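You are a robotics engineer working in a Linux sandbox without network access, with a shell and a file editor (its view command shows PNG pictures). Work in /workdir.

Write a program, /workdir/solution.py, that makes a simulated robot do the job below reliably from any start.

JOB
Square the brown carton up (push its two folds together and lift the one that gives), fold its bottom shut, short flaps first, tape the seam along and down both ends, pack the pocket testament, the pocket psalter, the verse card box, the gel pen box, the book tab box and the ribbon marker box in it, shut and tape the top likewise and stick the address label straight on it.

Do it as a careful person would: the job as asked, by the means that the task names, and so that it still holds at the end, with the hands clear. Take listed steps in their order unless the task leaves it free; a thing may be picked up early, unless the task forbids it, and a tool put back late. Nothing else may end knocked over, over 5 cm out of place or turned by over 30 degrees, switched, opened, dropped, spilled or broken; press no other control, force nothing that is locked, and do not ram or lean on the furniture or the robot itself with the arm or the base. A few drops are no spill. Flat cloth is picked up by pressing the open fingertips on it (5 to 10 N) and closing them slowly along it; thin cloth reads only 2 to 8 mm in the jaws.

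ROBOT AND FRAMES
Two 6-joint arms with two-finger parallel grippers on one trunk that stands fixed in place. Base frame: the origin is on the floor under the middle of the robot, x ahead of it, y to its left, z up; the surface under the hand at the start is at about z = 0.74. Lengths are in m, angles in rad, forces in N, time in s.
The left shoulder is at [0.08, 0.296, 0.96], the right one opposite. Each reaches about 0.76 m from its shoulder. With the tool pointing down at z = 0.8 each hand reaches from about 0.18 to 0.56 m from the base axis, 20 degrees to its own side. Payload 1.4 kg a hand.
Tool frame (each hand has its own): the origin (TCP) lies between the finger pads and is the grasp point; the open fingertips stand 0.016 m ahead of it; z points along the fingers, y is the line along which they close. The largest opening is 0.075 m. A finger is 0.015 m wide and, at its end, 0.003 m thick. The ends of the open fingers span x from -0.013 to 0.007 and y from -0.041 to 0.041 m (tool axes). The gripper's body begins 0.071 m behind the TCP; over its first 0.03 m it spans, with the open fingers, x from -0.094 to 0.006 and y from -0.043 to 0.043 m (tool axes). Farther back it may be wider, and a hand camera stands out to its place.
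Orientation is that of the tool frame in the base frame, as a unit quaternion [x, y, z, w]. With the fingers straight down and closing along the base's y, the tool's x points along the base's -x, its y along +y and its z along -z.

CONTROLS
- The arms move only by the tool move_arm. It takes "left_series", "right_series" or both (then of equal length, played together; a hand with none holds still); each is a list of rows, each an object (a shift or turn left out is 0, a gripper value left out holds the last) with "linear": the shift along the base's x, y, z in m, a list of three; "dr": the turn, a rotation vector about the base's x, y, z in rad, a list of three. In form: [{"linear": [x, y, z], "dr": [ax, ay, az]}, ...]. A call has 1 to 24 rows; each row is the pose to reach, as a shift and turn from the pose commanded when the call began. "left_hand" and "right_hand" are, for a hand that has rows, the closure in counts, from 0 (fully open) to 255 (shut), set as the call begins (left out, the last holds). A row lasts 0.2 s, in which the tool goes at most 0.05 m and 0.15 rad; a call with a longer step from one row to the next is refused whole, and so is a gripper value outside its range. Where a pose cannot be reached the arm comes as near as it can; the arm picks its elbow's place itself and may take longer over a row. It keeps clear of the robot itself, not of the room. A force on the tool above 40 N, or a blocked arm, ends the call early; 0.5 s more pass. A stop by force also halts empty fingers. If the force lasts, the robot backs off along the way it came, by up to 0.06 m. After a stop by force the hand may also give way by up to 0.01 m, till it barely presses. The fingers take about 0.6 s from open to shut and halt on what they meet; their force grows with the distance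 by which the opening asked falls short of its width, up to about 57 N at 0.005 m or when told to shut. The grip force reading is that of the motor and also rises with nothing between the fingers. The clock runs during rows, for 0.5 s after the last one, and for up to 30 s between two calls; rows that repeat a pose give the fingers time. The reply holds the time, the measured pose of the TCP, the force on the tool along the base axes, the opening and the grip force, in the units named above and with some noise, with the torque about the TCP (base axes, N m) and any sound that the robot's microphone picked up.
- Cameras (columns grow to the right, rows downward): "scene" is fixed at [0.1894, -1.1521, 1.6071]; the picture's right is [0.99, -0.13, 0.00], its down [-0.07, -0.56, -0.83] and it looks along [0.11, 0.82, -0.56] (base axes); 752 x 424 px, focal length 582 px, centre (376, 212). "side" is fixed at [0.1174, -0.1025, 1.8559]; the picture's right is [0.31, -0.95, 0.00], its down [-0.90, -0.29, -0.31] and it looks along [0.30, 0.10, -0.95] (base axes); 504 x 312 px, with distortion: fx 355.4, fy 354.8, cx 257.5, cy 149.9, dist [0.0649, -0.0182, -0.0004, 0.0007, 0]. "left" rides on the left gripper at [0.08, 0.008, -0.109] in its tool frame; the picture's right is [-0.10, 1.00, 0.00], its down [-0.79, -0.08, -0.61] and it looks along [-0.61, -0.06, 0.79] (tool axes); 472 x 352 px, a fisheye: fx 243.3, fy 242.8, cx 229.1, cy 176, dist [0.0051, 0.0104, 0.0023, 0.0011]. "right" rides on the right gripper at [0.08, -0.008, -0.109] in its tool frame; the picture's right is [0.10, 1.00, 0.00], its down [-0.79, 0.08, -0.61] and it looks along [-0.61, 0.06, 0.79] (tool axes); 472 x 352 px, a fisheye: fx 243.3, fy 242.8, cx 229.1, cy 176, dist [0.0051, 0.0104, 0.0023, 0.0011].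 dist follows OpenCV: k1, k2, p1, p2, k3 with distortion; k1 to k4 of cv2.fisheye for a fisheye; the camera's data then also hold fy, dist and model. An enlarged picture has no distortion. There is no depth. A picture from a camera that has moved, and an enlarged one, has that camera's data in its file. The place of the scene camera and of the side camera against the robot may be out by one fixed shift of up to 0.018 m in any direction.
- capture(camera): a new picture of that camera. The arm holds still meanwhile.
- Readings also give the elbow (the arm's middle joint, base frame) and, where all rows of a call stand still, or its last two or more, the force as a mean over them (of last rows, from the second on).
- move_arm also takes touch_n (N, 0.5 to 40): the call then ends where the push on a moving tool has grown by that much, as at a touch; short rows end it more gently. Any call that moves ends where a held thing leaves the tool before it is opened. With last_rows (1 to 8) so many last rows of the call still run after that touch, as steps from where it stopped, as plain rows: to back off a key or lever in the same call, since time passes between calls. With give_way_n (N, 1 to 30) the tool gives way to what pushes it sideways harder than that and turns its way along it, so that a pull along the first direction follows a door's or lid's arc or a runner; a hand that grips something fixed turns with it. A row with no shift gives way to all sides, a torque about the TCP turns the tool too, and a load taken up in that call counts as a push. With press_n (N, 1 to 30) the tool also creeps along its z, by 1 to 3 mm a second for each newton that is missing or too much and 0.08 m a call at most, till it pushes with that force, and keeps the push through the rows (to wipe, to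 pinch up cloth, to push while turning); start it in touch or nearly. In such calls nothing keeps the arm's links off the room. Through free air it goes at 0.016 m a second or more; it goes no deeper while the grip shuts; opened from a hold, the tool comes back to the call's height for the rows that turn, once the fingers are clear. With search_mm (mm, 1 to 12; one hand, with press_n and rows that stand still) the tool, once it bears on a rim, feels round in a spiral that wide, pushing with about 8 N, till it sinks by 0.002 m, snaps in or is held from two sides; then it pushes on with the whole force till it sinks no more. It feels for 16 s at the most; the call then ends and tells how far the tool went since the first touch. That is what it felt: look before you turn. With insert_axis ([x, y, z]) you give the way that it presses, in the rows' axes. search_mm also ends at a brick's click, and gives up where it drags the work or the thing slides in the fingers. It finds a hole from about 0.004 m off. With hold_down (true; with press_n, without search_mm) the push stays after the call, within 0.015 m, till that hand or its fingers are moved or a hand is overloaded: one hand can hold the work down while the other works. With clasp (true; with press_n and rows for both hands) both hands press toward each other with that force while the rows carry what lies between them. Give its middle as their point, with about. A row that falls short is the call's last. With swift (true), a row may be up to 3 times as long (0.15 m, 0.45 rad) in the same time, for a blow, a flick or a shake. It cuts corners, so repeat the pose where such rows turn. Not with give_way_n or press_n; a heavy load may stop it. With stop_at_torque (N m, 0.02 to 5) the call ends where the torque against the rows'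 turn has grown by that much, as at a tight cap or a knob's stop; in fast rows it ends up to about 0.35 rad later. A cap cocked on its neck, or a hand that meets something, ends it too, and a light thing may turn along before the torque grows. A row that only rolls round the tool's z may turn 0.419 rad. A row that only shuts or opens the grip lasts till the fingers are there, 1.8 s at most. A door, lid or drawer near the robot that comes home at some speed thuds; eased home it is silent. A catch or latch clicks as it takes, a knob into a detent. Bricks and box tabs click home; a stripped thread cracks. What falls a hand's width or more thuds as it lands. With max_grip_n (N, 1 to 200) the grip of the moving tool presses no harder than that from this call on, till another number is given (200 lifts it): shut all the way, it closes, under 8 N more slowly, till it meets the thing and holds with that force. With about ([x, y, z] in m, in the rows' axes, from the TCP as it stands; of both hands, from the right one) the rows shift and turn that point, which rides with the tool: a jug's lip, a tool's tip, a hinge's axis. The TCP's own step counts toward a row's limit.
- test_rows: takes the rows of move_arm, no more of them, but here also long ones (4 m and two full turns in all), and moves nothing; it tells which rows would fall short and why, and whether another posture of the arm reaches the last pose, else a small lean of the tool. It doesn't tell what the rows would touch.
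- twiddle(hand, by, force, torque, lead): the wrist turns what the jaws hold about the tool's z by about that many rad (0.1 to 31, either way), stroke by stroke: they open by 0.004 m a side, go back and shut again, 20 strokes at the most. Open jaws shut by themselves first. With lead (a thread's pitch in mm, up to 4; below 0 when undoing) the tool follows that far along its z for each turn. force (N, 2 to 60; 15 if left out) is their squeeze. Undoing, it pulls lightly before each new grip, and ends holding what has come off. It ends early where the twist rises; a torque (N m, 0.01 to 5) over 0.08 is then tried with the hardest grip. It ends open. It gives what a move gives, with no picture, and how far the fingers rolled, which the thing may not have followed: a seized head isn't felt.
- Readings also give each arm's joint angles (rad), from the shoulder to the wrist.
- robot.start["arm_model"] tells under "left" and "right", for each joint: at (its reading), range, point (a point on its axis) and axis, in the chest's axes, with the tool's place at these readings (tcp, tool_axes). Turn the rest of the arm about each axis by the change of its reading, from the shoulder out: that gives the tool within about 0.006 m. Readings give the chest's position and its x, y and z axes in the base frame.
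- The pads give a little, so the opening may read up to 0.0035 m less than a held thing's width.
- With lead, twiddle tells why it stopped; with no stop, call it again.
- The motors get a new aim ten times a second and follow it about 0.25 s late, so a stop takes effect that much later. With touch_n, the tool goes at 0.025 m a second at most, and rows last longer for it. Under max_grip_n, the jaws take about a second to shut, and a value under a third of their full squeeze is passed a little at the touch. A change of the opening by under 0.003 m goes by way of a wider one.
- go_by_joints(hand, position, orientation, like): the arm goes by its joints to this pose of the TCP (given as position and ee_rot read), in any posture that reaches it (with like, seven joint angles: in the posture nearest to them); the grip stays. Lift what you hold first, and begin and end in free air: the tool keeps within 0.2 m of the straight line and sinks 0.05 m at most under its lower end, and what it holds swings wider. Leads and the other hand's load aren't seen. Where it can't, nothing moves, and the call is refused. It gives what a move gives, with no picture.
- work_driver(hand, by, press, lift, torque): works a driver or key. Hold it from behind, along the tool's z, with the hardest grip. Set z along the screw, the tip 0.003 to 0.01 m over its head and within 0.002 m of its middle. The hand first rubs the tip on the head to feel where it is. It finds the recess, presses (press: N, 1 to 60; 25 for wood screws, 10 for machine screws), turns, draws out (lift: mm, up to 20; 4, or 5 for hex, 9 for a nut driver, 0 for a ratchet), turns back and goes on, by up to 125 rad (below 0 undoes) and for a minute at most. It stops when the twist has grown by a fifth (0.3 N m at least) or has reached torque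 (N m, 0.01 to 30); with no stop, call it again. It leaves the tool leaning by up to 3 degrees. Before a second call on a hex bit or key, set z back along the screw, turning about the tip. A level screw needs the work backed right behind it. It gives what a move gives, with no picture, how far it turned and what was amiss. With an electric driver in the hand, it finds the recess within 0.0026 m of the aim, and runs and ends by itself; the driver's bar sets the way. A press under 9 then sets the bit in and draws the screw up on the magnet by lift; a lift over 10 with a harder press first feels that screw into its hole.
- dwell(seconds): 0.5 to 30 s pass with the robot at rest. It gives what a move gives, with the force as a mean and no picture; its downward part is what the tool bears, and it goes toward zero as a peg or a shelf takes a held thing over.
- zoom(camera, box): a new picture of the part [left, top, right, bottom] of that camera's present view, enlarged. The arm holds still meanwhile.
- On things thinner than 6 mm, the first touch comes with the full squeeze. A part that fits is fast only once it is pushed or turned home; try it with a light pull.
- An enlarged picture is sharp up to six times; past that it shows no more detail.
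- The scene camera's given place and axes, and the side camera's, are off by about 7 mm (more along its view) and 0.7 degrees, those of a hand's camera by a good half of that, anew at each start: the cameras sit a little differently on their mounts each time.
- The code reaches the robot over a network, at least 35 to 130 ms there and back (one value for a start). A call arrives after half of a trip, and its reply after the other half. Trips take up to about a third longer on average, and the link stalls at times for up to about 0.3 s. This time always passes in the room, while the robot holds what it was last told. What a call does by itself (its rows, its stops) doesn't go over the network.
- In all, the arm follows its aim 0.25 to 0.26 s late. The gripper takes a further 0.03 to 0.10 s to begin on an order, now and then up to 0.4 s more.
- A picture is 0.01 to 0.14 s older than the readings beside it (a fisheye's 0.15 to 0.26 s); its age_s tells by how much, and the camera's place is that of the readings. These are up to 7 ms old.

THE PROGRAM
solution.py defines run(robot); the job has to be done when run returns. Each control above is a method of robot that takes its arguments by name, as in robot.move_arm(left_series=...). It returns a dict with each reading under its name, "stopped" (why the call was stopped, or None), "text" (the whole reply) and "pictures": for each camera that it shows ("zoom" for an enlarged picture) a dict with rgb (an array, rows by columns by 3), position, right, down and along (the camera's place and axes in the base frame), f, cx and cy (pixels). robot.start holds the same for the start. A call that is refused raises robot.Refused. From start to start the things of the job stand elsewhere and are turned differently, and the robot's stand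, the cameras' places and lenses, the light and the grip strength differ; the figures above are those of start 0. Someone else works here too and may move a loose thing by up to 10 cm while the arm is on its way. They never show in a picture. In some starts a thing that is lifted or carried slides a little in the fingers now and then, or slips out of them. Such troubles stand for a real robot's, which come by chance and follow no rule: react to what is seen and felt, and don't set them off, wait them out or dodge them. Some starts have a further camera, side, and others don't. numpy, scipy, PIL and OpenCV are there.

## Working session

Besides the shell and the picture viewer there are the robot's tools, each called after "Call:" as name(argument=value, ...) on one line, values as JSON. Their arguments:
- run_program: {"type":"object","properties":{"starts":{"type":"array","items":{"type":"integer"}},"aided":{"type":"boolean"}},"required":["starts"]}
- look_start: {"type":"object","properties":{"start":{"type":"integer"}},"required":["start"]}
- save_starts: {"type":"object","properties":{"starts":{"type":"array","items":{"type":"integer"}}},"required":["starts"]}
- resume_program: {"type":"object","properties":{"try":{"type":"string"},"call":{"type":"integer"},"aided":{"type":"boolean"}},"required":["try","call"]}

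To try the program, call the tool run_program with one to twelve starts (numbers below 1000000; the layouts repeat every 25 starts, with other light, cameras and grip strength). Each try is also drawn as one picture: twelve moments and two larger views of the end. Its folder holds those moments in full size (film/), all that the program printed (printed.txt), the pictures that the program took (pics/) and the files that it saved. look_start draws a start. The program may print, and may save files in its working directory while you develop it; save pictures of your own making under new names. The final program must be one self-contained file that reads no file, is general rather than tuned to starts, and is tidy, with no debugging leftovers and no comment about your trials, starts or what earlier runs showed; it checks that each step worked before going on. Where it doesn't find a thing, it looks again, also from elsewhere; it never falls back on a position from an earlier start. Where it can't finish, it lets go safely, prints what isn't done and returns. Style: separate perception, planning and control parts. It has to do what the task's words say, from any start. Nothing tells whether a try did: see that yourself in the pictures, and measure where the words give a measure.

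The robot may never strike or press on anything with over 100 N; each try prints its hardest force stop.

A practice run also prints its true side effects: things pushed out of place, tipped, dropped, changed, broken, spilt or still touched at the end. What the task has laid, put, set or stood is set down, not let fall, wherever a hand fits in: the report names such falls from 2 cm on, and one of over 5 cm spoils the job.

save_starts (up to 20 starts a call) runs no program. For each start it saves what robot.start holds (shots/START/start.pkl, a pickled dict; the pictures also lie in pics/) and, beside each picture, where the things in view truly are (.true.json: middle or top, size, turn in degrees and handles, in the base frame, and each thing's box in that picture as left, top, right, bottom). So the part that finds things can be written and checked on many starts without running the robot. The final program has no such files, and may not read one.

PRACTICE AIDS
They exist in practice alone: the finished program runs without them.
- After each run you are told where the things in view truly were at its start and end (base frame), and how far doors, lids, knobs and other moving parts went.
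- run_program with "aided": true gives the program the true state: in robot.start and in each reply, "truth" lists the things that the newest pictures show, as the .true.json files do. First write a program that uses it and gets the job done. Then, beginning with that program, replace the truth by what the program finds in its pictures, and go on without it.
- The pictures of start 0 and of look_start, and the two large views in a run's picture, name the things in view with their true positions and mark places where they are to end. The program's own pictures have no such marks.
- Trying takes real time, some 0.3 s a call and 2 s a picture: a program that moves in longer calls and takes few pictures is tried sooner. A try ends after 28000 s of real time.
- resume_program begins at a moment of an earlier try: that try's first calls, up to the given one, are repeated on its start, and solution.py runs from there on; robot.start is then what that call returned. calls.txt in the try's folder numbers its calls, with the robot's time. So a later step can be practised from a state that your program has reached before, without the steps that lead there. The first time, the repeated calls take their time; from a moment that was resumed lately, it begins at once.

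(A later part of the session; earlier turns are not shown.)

```bash
cd /workdir; wc -l src/*; ls tools
```

```text
    29 src/00_head.py
   124 src/10_geometry.py
   141 src/20_arm.py
   175 src/30_things.py
   152 src/40_perception.py
   220 src/42_fitting.py
   168 src/45_scout.py
   191 src/50_planning.py
   247 src/52_plan_carton.py
   161 src/54_plan_tape.py
   169 src/56_plan_goods.py
   118 src/60_control.py
   250 src/70_job.py
  2145 total
bak
build
dry
dryall
log
mont.py
py
sol
sub.py
v
```

```bash
cd /workdir; cat src/70_job.py
```

```text
# ======================================================================================
# The job
# ======================================================================================

SWIVEL_GRIP = 12        # so light that the gun's handle turns between the pads
LIGHT_GRIP = 20


class Job:
    """The steps of the job. Each does what is left of it, so that it can be tried again."""

    TRIES = 5

    def __init__(self, robot):
        self.world = World()
        self.control = Control(robot, self.world)
        self.scout = Scout(self.control)
        self.setbacks = 0               # in the present step
        self.views = []                 # of the carton, after the latest work on it
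        self.bare = set()               # the parts of the upper end that still need tape
        self.item = None                # the name of the item that is being packed
        self.item_grip = None           # the left tool in the frame of the item that it holds
        self.label_grip = None

    def steps(self):
        goods = [("pack the goods", self.pack)] * len(ITEMS)
        return [("find the things", self.scout.survey), ("square the carton", self.square),
                ("stand it bottom up", partial(self.tumble, 1)), ("fold the bottom", self.fold),
                ("tape the bottom", self.tape), ("stand it upright", partial(self.tumble, 3)), *goods,
                ("fold the top", self.fold), ("tape the top", self.tape), ("stick the label on", self.label)]

    def attempt(self, name, step):
        """Whether the step has worked, at once or after some setbacks."""
        for self.setbacks in range(self.TRIES):
            try:
                step()
                return True
            except Setback as setback:
                print(f"{name}: {setback}")
                self.control.withdraw()
        return False

    def approach(self, find, planner, solids):
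        """Go to a manoeuvre's start, anew if the thing was moved meanwhile; gives plan and moves."""
        plan = planner(self.world)
        moves = self.control.begin(plan)
        if not self.scout.stayed(solids, plan.moves["hover"].paths):
            find()
            plan = planner(self.world)
            moves = self.control.begin(plan)
        return plan, moves

    def give_up(self):
        """Put down what the hands hold, and take them away."""
        with suppress(Setback):
            if self.world.hold is not None:
                self.put_gun()
        with suppress(Setback):
            if self.world.carton:
                self.control.stand_back()

    # ---- the carton ----

    def approach_carton(self, planner):
        return self.approach(self.scout.find_carton, planner, self.world.carton.solids())

    @contextmanager
    def watching(self, wanted, *others):
        """Whatever comes of the work on the carton, see afterwards in which state it is."""
        before = self.world.carton
        try:
            yield
            self.world.carton = wanted
        except Setback as setback:
            print(setback)
            self.control.withdraw()
        self.views = self.scout.find_carton(wanted, before, *others)

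    def square(self):
        world, control = self.world, self.control
        if world.carton.wall < 12:
            _, moves = self.approach_carton(partial(plan_crack, most=min(26 + 4 * self.setbacks, 34)))
            with self.watching(replace(world.carton, wall=23)):
                control.play(*moves.values())
            require(world.carton.wall >= 12, "the fold has not given")
        plan, moves = self.approach_carton(plan_raise)
        x, y, _ = origin(world.carton.ground)
        with self.watching(*(Carton(on_table(x, y - plan.values["slide"]), wall=a) for a in (85, 55))):
            control.play(*moves.values())
        require(world.carton.wall > 77, "the walls have sprung back")

    def carry(self, tumbles):
        world = self.world
        plan, moves = self.approach_carton(partial(plan_carry, tumbles=tumbles))
        ground = on_table(*(plan.values[key] for key in ("x", "y", "yaw")))
        wanted = replace(world.carton, ground=ground, tumbles=world.carton.tumbles + tumbles, wall=90)
        with self.watching(wanted):
            self.control.play(*moves.values())
        require(world.carton.tumbles == wanted.tumbles, "the carton has not turned")

    def tumble(self, tumbles):
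        while self.world.carton.tumbles < tumbles:
            self.carry(1)

    def fold(self):
        world, control = self.world, self.control
        _, moves = self.approach_carton(plan_short_flaps)
        unpin = moves.pop("unpin", None)
        half_folded = world.carton.with_upper_flaps(0, 0, 90, 90)
        with self.watching(world.carton.with_upper_flaps(ROOF, ROOF, 86, 86), half_folded):
            control.play(*moves.values())
            world.carton = half_folded
            hover, *moves = plan_long_flaps(world).moves.values()
            if unpin:
                control.go(hover.of("left"))
                control.play(*(replace(move.of("left"), rest=0) for move in moves[:3]), unpin)
                control.go(hover.of("right"))
                control.play(*(move.of("right") for move in moves[:3]), *moves[3:])
            else:
                control.go(hover)
                control.play(*moves)
        require(min(world.carton.upper_flaps) > 25, "a flap still stands up")
        self.bare = {"left end", "seam", "right end"}

    # ---- the tape ----

    def tape(self):
        world, scout = self.world, self.scout
        if self.bare and world.hold is None:
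            self.take_gun()
        if "right end" in self.bare:
            self.lay(plan_tack)
            self.bare.remove("right end")
        if self.bare:
            self.lay(plan_strip)
            self.bare = scout.bare_parts(self.views)
        if not self.bare:
            self.put_gun()
            views = scout.find_carton()
            views.append(scout.look("right", origin(world.carton.mouth @ at(y=-END_WALL)), 0.12, 0.3, 58, 42))
            self.bare = scout.bare_parts(views) - {"left end"}
        require(not self.bare, f"no tape is seen on: {', '.join(self.bare)}")

    def take_gun(self):
        world, control, scout = self.world, self.control, self.scout
        last_seen = world.gun
        scout.find_gun()
        _, moves = self.approach(scout.find_gun, plan_take_gun, gun_solids(world.gun))
        if norm(origin(world.gun) - origin(last_seen)) > 0.025:
            world.gun_home = world.gun      # someone else has given it a new place
        control.play(moves["lower"])
        control.grip("right", SWIVEL_GRIP)
        control.play(moves["swivel"])
        control.grip("right")
        world.hold_gun((work_pitch(world) - 4, 0, 0))
        control.play(moves["lift"])

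    def lay(self, planner):
        world, control = self.world, self.control
        self.scout.find_hold()
        plan, moves = self.approach_carton(planner)
        shut = world.carton.with_upper_flaps(90, 90, 90, 90)
        with self.watching(shut):
            control.play(moves.pop("hold"))
            world.carton = shut
            control.go(moves["near"])
            control.play(*moves.values(), plan.moves["hover"])
            control.play(*control.begin(plan_strip_end(world)).values())
        require(min(world.carton.upper_flaps) > 75, "the tape does not hold the flaps")

    def put_gun(self):
        world, control = self.world, self.control
        self.scout.find_hold()
        control.stand_back("left")
        moves = control.begin(plan_put_gun(world))
        control.play(moves["land"])
        control.grip("right", SWIVEL_GRIP)
        control.play(moves["swivel"])
        control.release("right", 0.05)
        world.gun, world.hold = world.gun_home, None
        control.play(moves["free"])
        self.scout.find_gun()

    # ---- the goods and the label ----

    def pack(self):
        world, control = self.world, self.control
        name = self.item = self.item or next_item(world)
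        if self.item_grip is not None and control.width("left") < 0.01:
            x, y, _ = origin(control.tool("left") @ inverse(self.item_grip))
            world.items[name], self.item_grip = on_table(x, y), None
            control.release("left", FULL_OPENING)
        if self.item_grip is None:
            self.pick(name)
        plan, berth = plan_stow(world, name, self.item_grip)
        moves = control.begin(plan)
        control.play(moves["enter"], moves["land"])
        control.release("left", moves["free"].opening["left"])
        world.packed[name], self.item_grip = berth, None
        control.play(moves["free"])
        require(self.scout.sees_packed(name, berth), f"the {name} is not to be seen in the carton")
        self.scout.find_carton()
        self.item = None

    def pick(self, name):
        world, control = self.world, self.control
        find = partial(self.scout.find_item, name)
        find()
        for _ in range(3):
            if within_reach(world, name):
                break
            goal = drag_goal(world, name)
            require(goal is not None, f"there is no way to bring the {name} within reach")
            control.play(*control.begin(plan_drag(world, name, goal)).values())
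            world.items[name] = goal
            find()
        plan, moves = self.approach(find, partial(plan_pick, name=name), item_solids(name, world.items[name]))
        control.play(moves["lower"])
        if abs(control.grip("left", LIGHT_GRIP) - ITEMS[name][1]) > 0.006:
            control.release("left", FULL_OPENING)
            raise Setback(f"the fingers have missed the {name}")
        self.item_grip = item_grip(name, plan.values["pitch"], 0)
        del world.items[name]
        world.load["left"] = item_solids(name, inverse(self.item_grip))
        control.play(Move(plan.moves["hover"].paths))

    def label(self):
        world, control, scout = self.world, self.control, self.scout
        scout.find_label()
        plan, moves = self.approach(scout.find_label, plan_peel, label_solids(world.feeder))
        control.play(moves["enter"])
        control.grip("right", LIGHT_GRIP)
        control.play(moves["peel"])
        *laying, away, dab, free = control.begin(plan_label(world, plan.values["yaw"])).values()
        scout.stayed(label_solids(world.tool("right") @ at(z=0.04)), ["left", "right"])
        control.play(*laying)
        control.go(away)
        control.play(dab, free)
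        scout.find_carton()
        scout.label_on_carton()


def run(robot):
    job = Job(robot)
    steps = job.steps()
    while steps and job.attempt(*steps[0]):
        del steps[0]
    if steps:
        job.give_up()
    print("Not done: " + "; ".join(name for name, _ in steps) if steps else "The carton is ready.")
```

```bash
cd /workdir; cat src/00_head.py src/10_geometry.py src/20_arm.py src/30_things.py
```

```text
"""Set up, pack, tape and label a shipping carton with two arms.

The file has five parts: models (geometry, arms, things), perception, planning,
control, and the job, which strings the steps together and checks each of them.
Poses are 4 x 4 matrices in the base frame; a stack of them is a path. Lengths
are in metres and forces in newtons; angles are in degrees, except joint angles.
"""
from collections import namedtuple
from contextlib import contextmanager, suppress
from dataclasses import dataclass, field, replace
from functools import partial

import cv2
import numpy as np
from scipy.optimize import least_squares
from scipy.spatial.transform import Rotation

HANDS = ("left", "right")
SIDE = {"left": 1.0, "right": -1.0}
TABLE = 0.74


class Setback(Exception):
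    """A step did not have its effect, or cannot be carried out."""


def require(condition, complaint):
    if not condition:
        raise Setback(complaint)
# ======================================================================================
# Models: geometry
# ======================================================================================

def vec(x=0.0, y=0.0, z=0.0):
    return np.stack(np.broadcast_arrays(x, y, z), -1).astype(float)


def norm(v):
    return np.linalg.norm(v, axis=-1)


def unit(v):
    return v / (norm(v)[..., None] + 1e-12)


def identity(shape):
    T = np.empty(shape + (4, 4))
    T[...] = np.eye(4)
    return T


def shift(v):
    T = identity(np.shape(v)[:-1])
    T[..., :3, 3] = v
    return T


def at(x=0.0, y=0.0, z=0.0):
    return shift(vec(x, y, z))


def turn(axis, degrees):
    T = identity(np.shape(degrees))
    i, j = (axis + 1) % 3, (axis + 2) % 3
    T[..., i, i] = T[..., j, j] = cos(degrees)
    T[..., j, i] = sin(degrees)
    T[..., i, j] = -sin(degrees)
    return T


def Rx(degrees):
    return turn(0, degrees)


def Ry(degrees):
    return turn(1, degrees)


def Rz(degrees):
    return turn(2, degrees)


def sin(degrees):
    return np.sin(np.radians(degrees))


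def cos(degrees):
    return np.cos(np.radians(degrees))


def twist(x):
    """The pose with shift x[:3] and rotation vector x[3:]."""
    x = np.array(x, float)
    T = shift(x[..., :3])
    T[..., :3, :3] = Rotation.from_rotvec(x[..., 3:]).as_matrix()
    return T


def inverse(T):
    U = identity(T.shape[:-2])
    U[..., :3, :3] = np.swapaxes(T[..., :3, :3], -1, -2)
    U[..., :3, 3] = -rotate(U, origin(T))
    return U


def origin(T):
    return T[..., :3, 3]


def rotate(T, v):
    return (T[..., :3, :3] @ np.asarray(v, float)[..., None])[..., 0]


def place(T, points):
    """Points (n x 3) given in the frame T, in the frame that T is given in."""
    return np.asarray(points, float) @ np.swapaxes(T[..., :3, :3], -1, -2) + T[..., None, :3, 3]


def difference(A, B):
    """The shift and the rotation vector, in base axes, that lead from A to B."""
    R = B[..., :3, :3] @ np.swapaxes(A[..., :3, :3], -1, -2)
    return origin(B) - origin(A), Rotation.from_matrix(R).as_rotvec()


def blend(A, B, share):
    move, spin = difference(A, B)
    share = np.asarray(share, float)[..., None]
    T = shift(origin(A) + share * move)
    T[..., :3, :3] = Rotation.from_rotvec(share * spin).as_matrix() @ A[..., :3, :3]
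    return T


def heading(T):
    return np.degrees(np.arctan2(T[..., 1, 0], T[..., 0, 0]))


def on_table(x, y, yaw=0.0):
    return at(x, y, TABLE) @ Rz(yaw)


def path(*poses):
    """Poses and paths joined into one path."""
    return np.concatenate([np.reshape(T, (-1, 4, 4)) for T in poses])


def subdivide(paths, step, spin):
    """Paths of equal length, cut alike into steps of at most step (m) and spin (rad)."""
    steps = [difference(P[:-1], P[1:]) for P in paths.values()]
    need = np.max([np.maximum(norm(m) / step, norm(s) / spin) for m, s in steps], axis=0)
    counts = np.maximum(np.ceil(need), 1).astype(int)
    leg = np.repeat(np.arange(len(counts)), counts)
    share = np.concatenate([np.arange(1, n + 1) / n for n in counts])
    return {name: path(P[0], blend(P[leg], P[leg + 1], share)) for name, P in paths.items()}
# ======================================================================================
# Models: the arms
# ======================================================================================

DOWN = Ry(180)                      # fingers straight down, camera toward the robot
FROM_TIP = at(z=-0.015)             # the TCP as seen from the fingertips
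FULL_OPENING = 0.075

JOINT_LOW = np.array([-2.583, -1.536, -1.536, -1.536, -1.536, -2.059])
JOINT_HIGH = np.array([2.583, 2.059, 1.483, 1.536, 1.536, 2.059])
JOINT_STIFFNESS = np.array([280, 280, 280, 13.5, 13.5, 12.0])          # N m / rad
JOINT_FLEX = np.radians([0, 0.1, 0.1, 0.5, 0.7, 0])                    # unread, per N m
JOINT_PLAY = np.radians([0, 0.25, 0.1, 0.1, 0.1, 0])
LINK_MASSES = ((1, (0, 0, 0.13), 1.4), (2, (0.12, 0, 0.05), 1.0), (3, (0.05, 0, 0.02), 0.45),
               (4, (0.03, 0, 0), 0.4), (5, (0.08, 0, 0), 0.6))
LINK_OFFSETS = (at(0.02), at(z=0.264), at(0.245, 0, 0.06), at(0.074))
FLANGE = at(0.1663, 0, -0.044) @ Ry(90)


def arm_spheres():
    """Balls that cover an arm: link, centre, radius and the finger (-1, 0, 1) they ride on."""
    rods = [(0, (0, 0, -0.04), (0.01, 0, 0), 0.052, 2, 0),
            (1, (0, 0, 0.05), (0, 0, 0.264), 0.042, 5, 0),
            (2, (0.05, 0, 0.06), (0.245, 0, 0.06), 0.038, 6, 0),
            (3, (0.03, 0, 0.04), (0.03, 0, 0.04), 0.034, 1, 0),
            (3, (0.074, 0, 0.055), (0.074, 0, 0), 0.035, 3, 0),
            (6, (-0.044, 0, -0.14), (-0.044, 0, -0.1), 0.031, 3, 0),
            (6, (-0.083, -0.035, -0.08), (-0.083, 0.035, -0.08), 0.012, 4, 0),
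            (6, (-0.005, -0.035, -0.08), (-0.005, 0.035, -0.08), 0.012, 4, 0),
            (6, (0.01, 0, -0.125), (0.06, 0, -0.125), 0.008, 4, 0),
            (6, (0.088, 0, -0.119), (0.088, 0, -0.119), 0.02, 1, 0)]
    for s in (-1, 1):
        rods += [(6, (0, s * 0.002, 0.011), (-0.002, s * 0.008, -0.022), 0.004, 4, s),
                 (6, (-0.004, s * 0.009, -0.036), (-0.004, s * 0.017, -0.06), 0.008, 3, s),
                 (6, (-0.02, s * 0.003, -0.006), (-0.078, s * 0.016, -0.062), 0.006, 5, s)]
    balls = [(link, centre, radius, finger) for link, a, b, radius, count, finger in rods
             for centre in np.linspace(a, b, count)]
    return [np.array(column) for column in zip(*balls)]


BALL_LINK, BALL_CENTRE, BALL_RADIUS, BALL_FINGER = arm_spheres()
MOVING_BALLS = np.flatnonzero(BALL_LINK > 0)
BODY_BALLS = np.flatnonzero((BALL_LINK > 0) & ((BALL_FINGER == 0) | (BALL_CENTRE[:, 2] < -0.03)))
LIMB_BALLS = np.flatnonzero(BALL_LINK <= 2)[:-1]
TOOL_BALLS = np.flatnonzero(BALL_LINK == 6)[3:]


class Arm:
    """One arm's kinematics, with the errors by which it differs from its readings.

    errors: six joint offsets, the twist of the arm's foot and the twist of its camera.
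    """

    ERROR_SPREAD = np.r_[np.radians([1, 1, 1, 3, 3, 3]), [0.012] * 3, np.radians([0.6, 0.6, 0.01]),
                         [0.004] * 3, np.radians([0.4] * 3)]

    def __init__(self, hand, errors=np.zeros(18)):
        self.hand = hand
        self.errors = errors
        self.foot = at(0.06, 0.3 * SIDE[hand], 0.96)
        self.misplacement = self.foot @ twist(errors[6:12]) @ inverse(self.foot)
        self.camera_twist = twist(errors[12:])

    def frames(self, q):
        """The nominal frames of the six links and of the tool."""
        a = np.degrees(np.moveaxis(q, -1, 0))
        frames = [self.foot @ Rz(a[0])]
        for offset, joint in zip(LINK_OFFSETS, (Ry(a[1]), Ry(a[2]), Ry(a[3]), Rz(-a[4]))):
            frames.append(frames[-1] @ offset @ joint)
        frames.append(frames[-1] @ Rx(a[5]))
        return frames + [frames[-1] @ FLANGE]

    def solve(self, T):
        """Nominal joint angles for a tool pose, and the reach that is left (negative: too far)."""
        wrist = inverse(self.foot) @ T @ inverse(FLANGE)
        x, y, z = np.moveaxis(origin(wrist), -1, 0)
        q1 = np.arctan2(y, x)
        M = Rz(-np.degrees(q1)) @ wrist
        q5 = -np.arcsin(np.clip(M[..., 1, 0], -1, 1))
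        pitch = np.arctan2(-M[..., 2, 0], M[..., 0, 0])
        q6 = np.arctan2(-M[..., 1, 2], M[..., 1, 1])
        out, up = np.hypot(x, y) - 0.02 - 0.074 * np.cos(pitch), z + 0.074 * np.sin(pitch)
        upper, fore, span = 0.264, np.hypot(0.245, 0.06), np.hypot(out, up)
        bend = np.arccos(np.clip((span ** 2 - upper ** 2 - fore ** 2) / (2 * upper * fore), -1, 1))
        q2 = np.arctan2(out, up) - np.arctan2(fore * np.sin(bend), upper + fore * np.cos(bend))
        q3 = bend - np.arctan2(0.245, 0.06)
        q4 = (pitch - q2 - q3 + np.pi) % (2 * np.pi) - np.pi
        return np.stack([q1, q2, q3, q4, q5, q6], -1), upper + fore - span

    @staticmethod
    def torques(frames, link, point, force):
        """The joint torques of a force (base axes) at a point of a link."""
        spot = origin(frames[link]) + rotate(frames[link], point)
        torque = np.zeros(spot.shape[:-1] + (6,))
        for joint, (axis, sign) in enumerate(((2, 1), (1, 1), (1, 1), (1, 1), (2, -1), (0, 1))):
            if joint <= link:
                moment = np.cross(spot - origin(frames[joint]), force)
                torque[..., joint] = sign * (frames[joint][..., :3, axis] * moment).sum(-1)
        return torque

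    def sag(self, q):
        """How far the arm's weight bends the joints beyond their readings."""
        frames = self.frames(q)
        load = sum(self.torques(frames, link, centre, (0, 0, -9.81 * mass))
                   for link, centre, mass in LINK_MASSES)
        return JOINT_FLEX * load + JOINT_PLAY * np.tanh(load / 0.05)

    def tool(self, q, sag=None):
        """Where the tool truly is when the joints read q."""
        sag = self.sag(q) if sag is None else sag
        return self.misplacement @ self.frames(q + self.errors[:6] + sag)[-1]

    def posture(self, T):
        """The joint readings, sag aside, of a true tool pose, and their room (rad) to a limit."""
        q, slack = self.solve(inverse(self.misplacement) @ T)
        q = q - self.errors[:6]
        room = np.minimum(q - JOINT_LOW, JOINT_HIGH - q).min(-1)
        return q, np.minimum(room, 8 * slack)

    def true(self, reading):
        return self.tool(self.solve(reading)[0])

    def reading(self, T):
        """The pose to command so that the tool truly gets to T, within the joints' ranges."""
        q = self.posture(T)[0]
        q = np.clip(q - self.sag(q), JOINT_LOW + 0.01, JOINT_HIGH - 0.01)
        q[..., 2] = np.maximum(q[..., 2], -1.15)
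        return self.frames(q)[-1]

    def pressing(self, T, force, point=(0, 0, 0.015)):
        """The pose to aim at so that the soft arm, held up at T, exerts the force there."""
        q = self.solve(inverse(self.misplacement) @ T)[0]
        frames = self.frames(q)
        bent = self.frames(q + self.torques(frames, 6, point, force) / JOINT_STIFFNESS)
        return T @ inverse(frames[-1]) @ bent[-1]

    def balls(self, q, opening, true=True):
        """The centres of the covering balls, truly or as the robot's own checks see them."""
        frames = np.stack(self.frames(q + self.errors[:6] if true else q), -3)
        frames = (self.misplacement @ frames if true else frames)[..., BALL_LINK, :, :]
        return origin(frames) + rotate(frames, BALL_CENTRE + vec(y=BALL_FINGER * opening / 2))
# ======================================================================================
# Models: the things of the job
# ======================================================================================

# A convex part of a thing; its form is "box", "drum" (round about z) or "sheet" (thin in z).
Solid = namedtuple("Solid", "pose half colour form", defaults=(None, "box"))

UNIT_BOX = np.array([(x, y, z) for z in (-1, 1) for x in (-1, 1) for y in (-1, 1)], float)
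UNIT_DRUM = np.array([(cos(a), sin(a), z) for z in (-1, 1) for a in range(0, 360, 12)])


def corners_of(solid):
    return place(solid.pose, solid.half * (UNIT_DRUM if solid.form == "drum" else UNIT_BOX))


BOARD = 0.0033
HALF_LENGTH, HALF_WIDTH = 0.1117, 0.0767        # to the middle of the walls' board
END_WALL = HALF_LENGTH + BOARD / 2
LONG_HINGE, SHORT_HINGE = 0.051, 0.0475         # flap hinges, from half the carton's height
FLAP = 0.075
FLAT = 2.3                                      # the wall angle of the carton as it comes

# Length, width, height and colour of what is to be packed.
ITEMS = {"pocket testament": (0.088, 0.056, 0.024, "maroon"),
         "pocket psalter": (0.084, 0.054, 0.018, "blue"),
         "verse card box": (0.088, 0.052, 0.024, "green"),
         "gel pen box": (0.145, 0.044, 0.022, "orange"),
         "book tab box": (0.070, 0.040, 0.020, "pink"),
         "ribbon marker box": (0.100, 0.036, 0.020, "purple")}


@dataclass(frozen=True)
class Carton:
    """The carton's state.

    ground: the frame on the table under the middle of its lowest wall or end, y along its length.
    tumbles: quarter turns about y from lying with its bottom toward the robot.
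    wall: the angle of the short walls, 90 when squared.
    bottom, top: the angles of the flaps on the front, left, back and right walls, 90 when shut.
    """

    ground: np.ndarray
    tumbles: int = 0
    wall: float = FLAT
    bottom: tuple = (0, 0, 0, 0)
    top: tuple = (0, 0, 0, 0)

    @property
    def middle(self):
        """The level frame in the middle of the squared carton."""
        lying = HALF_WIDTH + BOARD / 2
        heights = (lying, LONG_HINGE + FLAP, lying, LONG_HINGE + BOARD / 2 + 0.0005)
        return self.ground @ at(z=heights[self.tumbles])

    @property
    def mouth(self):
        """The level frame on the middle of the upper end's seam."""
        return self.middle @ at(z=LONG_HINGE + BOARD / 2)

    @property
    def upper_flaps(self):
        """The angles of the near, far, left and right flaps of the end that is up."""
        front, left, back, right = self.bottom if self.tumbles == 1 else self.top
        return (front, back, left, right) if self.tumbles == 1 else (back, front, left, right)

    def with_upper_flaps(self, near, far, left, right):
        if self.tumbles == 1:
            return replace(self, bottom=(near, left, far, right))
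        return replace(self, top=(far, left, near, right))

    def solids(self):
        body = self.middle @ Ry(90 * self.tumbles)
        rise = 2 * HALF_WIDTH * vec(0, -cos(self.wall), sin(self.wall))
        rise[2] += BOARD * max(0.0, cos(self.wall)) ** 8
        right, left = vec(0, -HALF_LENGTH, -HALF_WIDTH), vec(0, HALF_LENGTH, -HALF_WIDTH)
        corners = [right, left, left + rise, right + rise, right]
        parts = []
        for i in range(4):
            run = corners[i + 1] - corners[i]
            slope = np.degrees(np.arctan2(run[2], run[1]))
            wall = body @ shift(corners[i] + run / 2) @ Rx(slope)
            hinge, half = (LONG_HINGE, SHORT_HINGE)[i % 2], norm(run) / 2 - BOARD / 2
            parts.append(Solid(wall, vec(hinge, half, BOARD / 2), "card", "sheet"))
            for end, angle in ((-1, self.bottom[i]), (1, self.top[i])):
                flap = wall @ at(end * hinge) @ Ry(-end * angle) @ at(end * FLAP / 2)
                parts.append(Solid(flap, vec(FLAP / 2, half - 0.003, BOARD / 2), "card", "sheet"))
        return parts


def item_solids(name, ground):
    """An item lying on the frame ground, its length along x."""
    *size, colour = ITEMS[name]
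    return [Solid(ground @ at(z=size[2] / 2), np.array(size) / 2, colour)]


# The gun's frame lies in the middle of its roller: x from the handle toward the roller, z along
# the roller (up as it lies on the table). It lays tape while it travels toward its -y.
ROLLER = 0.012
GUN_HALF_WIDTH = 0.029
GUN_HANDLE_Y = 0.0335
GUN_HANDLE_THICKNESS = 0.022
GUN_WEIGHT, GUN_BALANCE = 4.5, (-0.125, 0.05, 0)
GRIP_ALONG = -0.245                 # where the handle is held


def gun_grip(pitch, along=0.0, across=0.0):
    """The tool in the gun's frame; at pitch 0 it points down on the lying gun."""
    return at(GRIP_ALONG + along, GUN_HANDLE_Y, across) @ Ry(-pitch) @ DOWN


def gun_solids(gun, tape="tape"):
    return [Solid(gun @ at(-0.233, GUN_HANDLE_Y), vec(0.062, 0.011, 0.015), "red"),
            Solid(gun @ at(-0.1055, 0.0605), vec(0.053, 0.053, 0.024), tape, "drum"),
            Solid(gun @ at(-0.1055, 0.0605, 0.0245), vec(0.038, 0.038, 0.0005), "red", "drum"),
            Solid(gun, vec(ROLLER, ROLLER, 0.024), tape, "drum"),
            Solid(gun @ at(-0.036, 0.04) @ Rz(-62), vec(0.052, 0.001, 0.024), tape)]


LABEL_HEIGHT = 0.075                # of the feeder's top over the table


def label_solids(label):
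    """The label, its length along x."""
    return [Solid(label, vec(0.05, 0.031, 0.0002), "white", "sheet")]


def feeder_solids(label):
    return [Solid(label @ at(0.034, 0, -LABEL_HEIGHT / 2), vec(0.054, 0.047, LABEL_HEIGHT / 2), "slate")]


STAND = [Solid(at(0.0, 0, 0.829), vec(0.152, 0.455, 0.042)), Solid(at(-0.07, 0, 1.3), vec(0.04, 0.04, 0.45))]


def fixed_solids(flat):
    """The table, and a slanted keep-out zone behind the flat carton, where the sheet leans."""
    x, y, _ = origin(flat.ground @ at(y=-HALF_WIDTH))
    return [Solid(at(0.6, 0, TABLE - 0.1), vec(1.0, 1.5, 0.1)),
            Solid(on_table(x + 0.165, y) @ Ry(25) @ at(0.1, 0, 0.15), vec(0.1, 0.17, 0.15))]


@dataclass
class World:
    """All that the program believes about the robot and the table."""

    arms: dict = field(default_factory=lambda: {hand: Arm(hand) for hand in HANDS})
    aim: dict = field(default_factory=dict)         # hand -> commanded pose, as the robot reads
    opening: dict = field(default_factory=lambda: dict.fromkeys(HANDS, FULL_OPENING))
    load: dict = field(default_factory=dict)        # hand -> held solids, in the tool frame
    fixed: list = field(default_factory=list)
    items: dict = field(default_factory=dict)       # name -> ground frame, while on the table
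    packed: dict = field(default_factory=dict)      # name -> ground frame, once in the carton
    carton: Carton = None
    zone: tuple = None                              # least and greatest x, then y, for the carton
    gun: np.ndarray = None                          # while it lies on the table
    gun_home: np.ndarray = None
    hold: np.ndarray = None                         # the arguments of gun_grip, while it is held
    feeder: np.ndarray = None                       # the label's frame on its feeder

    def tool(self, hand):
        return self.arms[hand].true(self.aim[hand])

    def hold_gun(self, hold):
        self.gun, self.hold = None, np.array(hold, float)
        self.load["right"] = gun_solids(inverse(gun_grip(*hold)))

    def obstacles(self):
        groups = {name: item_solids(name, ground) for name, ground in self.items.items()}
        groups["table"], groups["fixed"] = self.fixed[:1], self.fixed[1:]
        groups["packed"] = [s for name, ground in self.packed.items() for s in item_solids(name, ground)]
        for name, state, solids in (("carton", self.carton, Carton.solids),
                                    ("gun", self.gun, gun_solids),
                                    ("feeder", self.feeder, feeder_solids)):
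            if state is not None:
                groups[name] = solids(state)
        return groups
```

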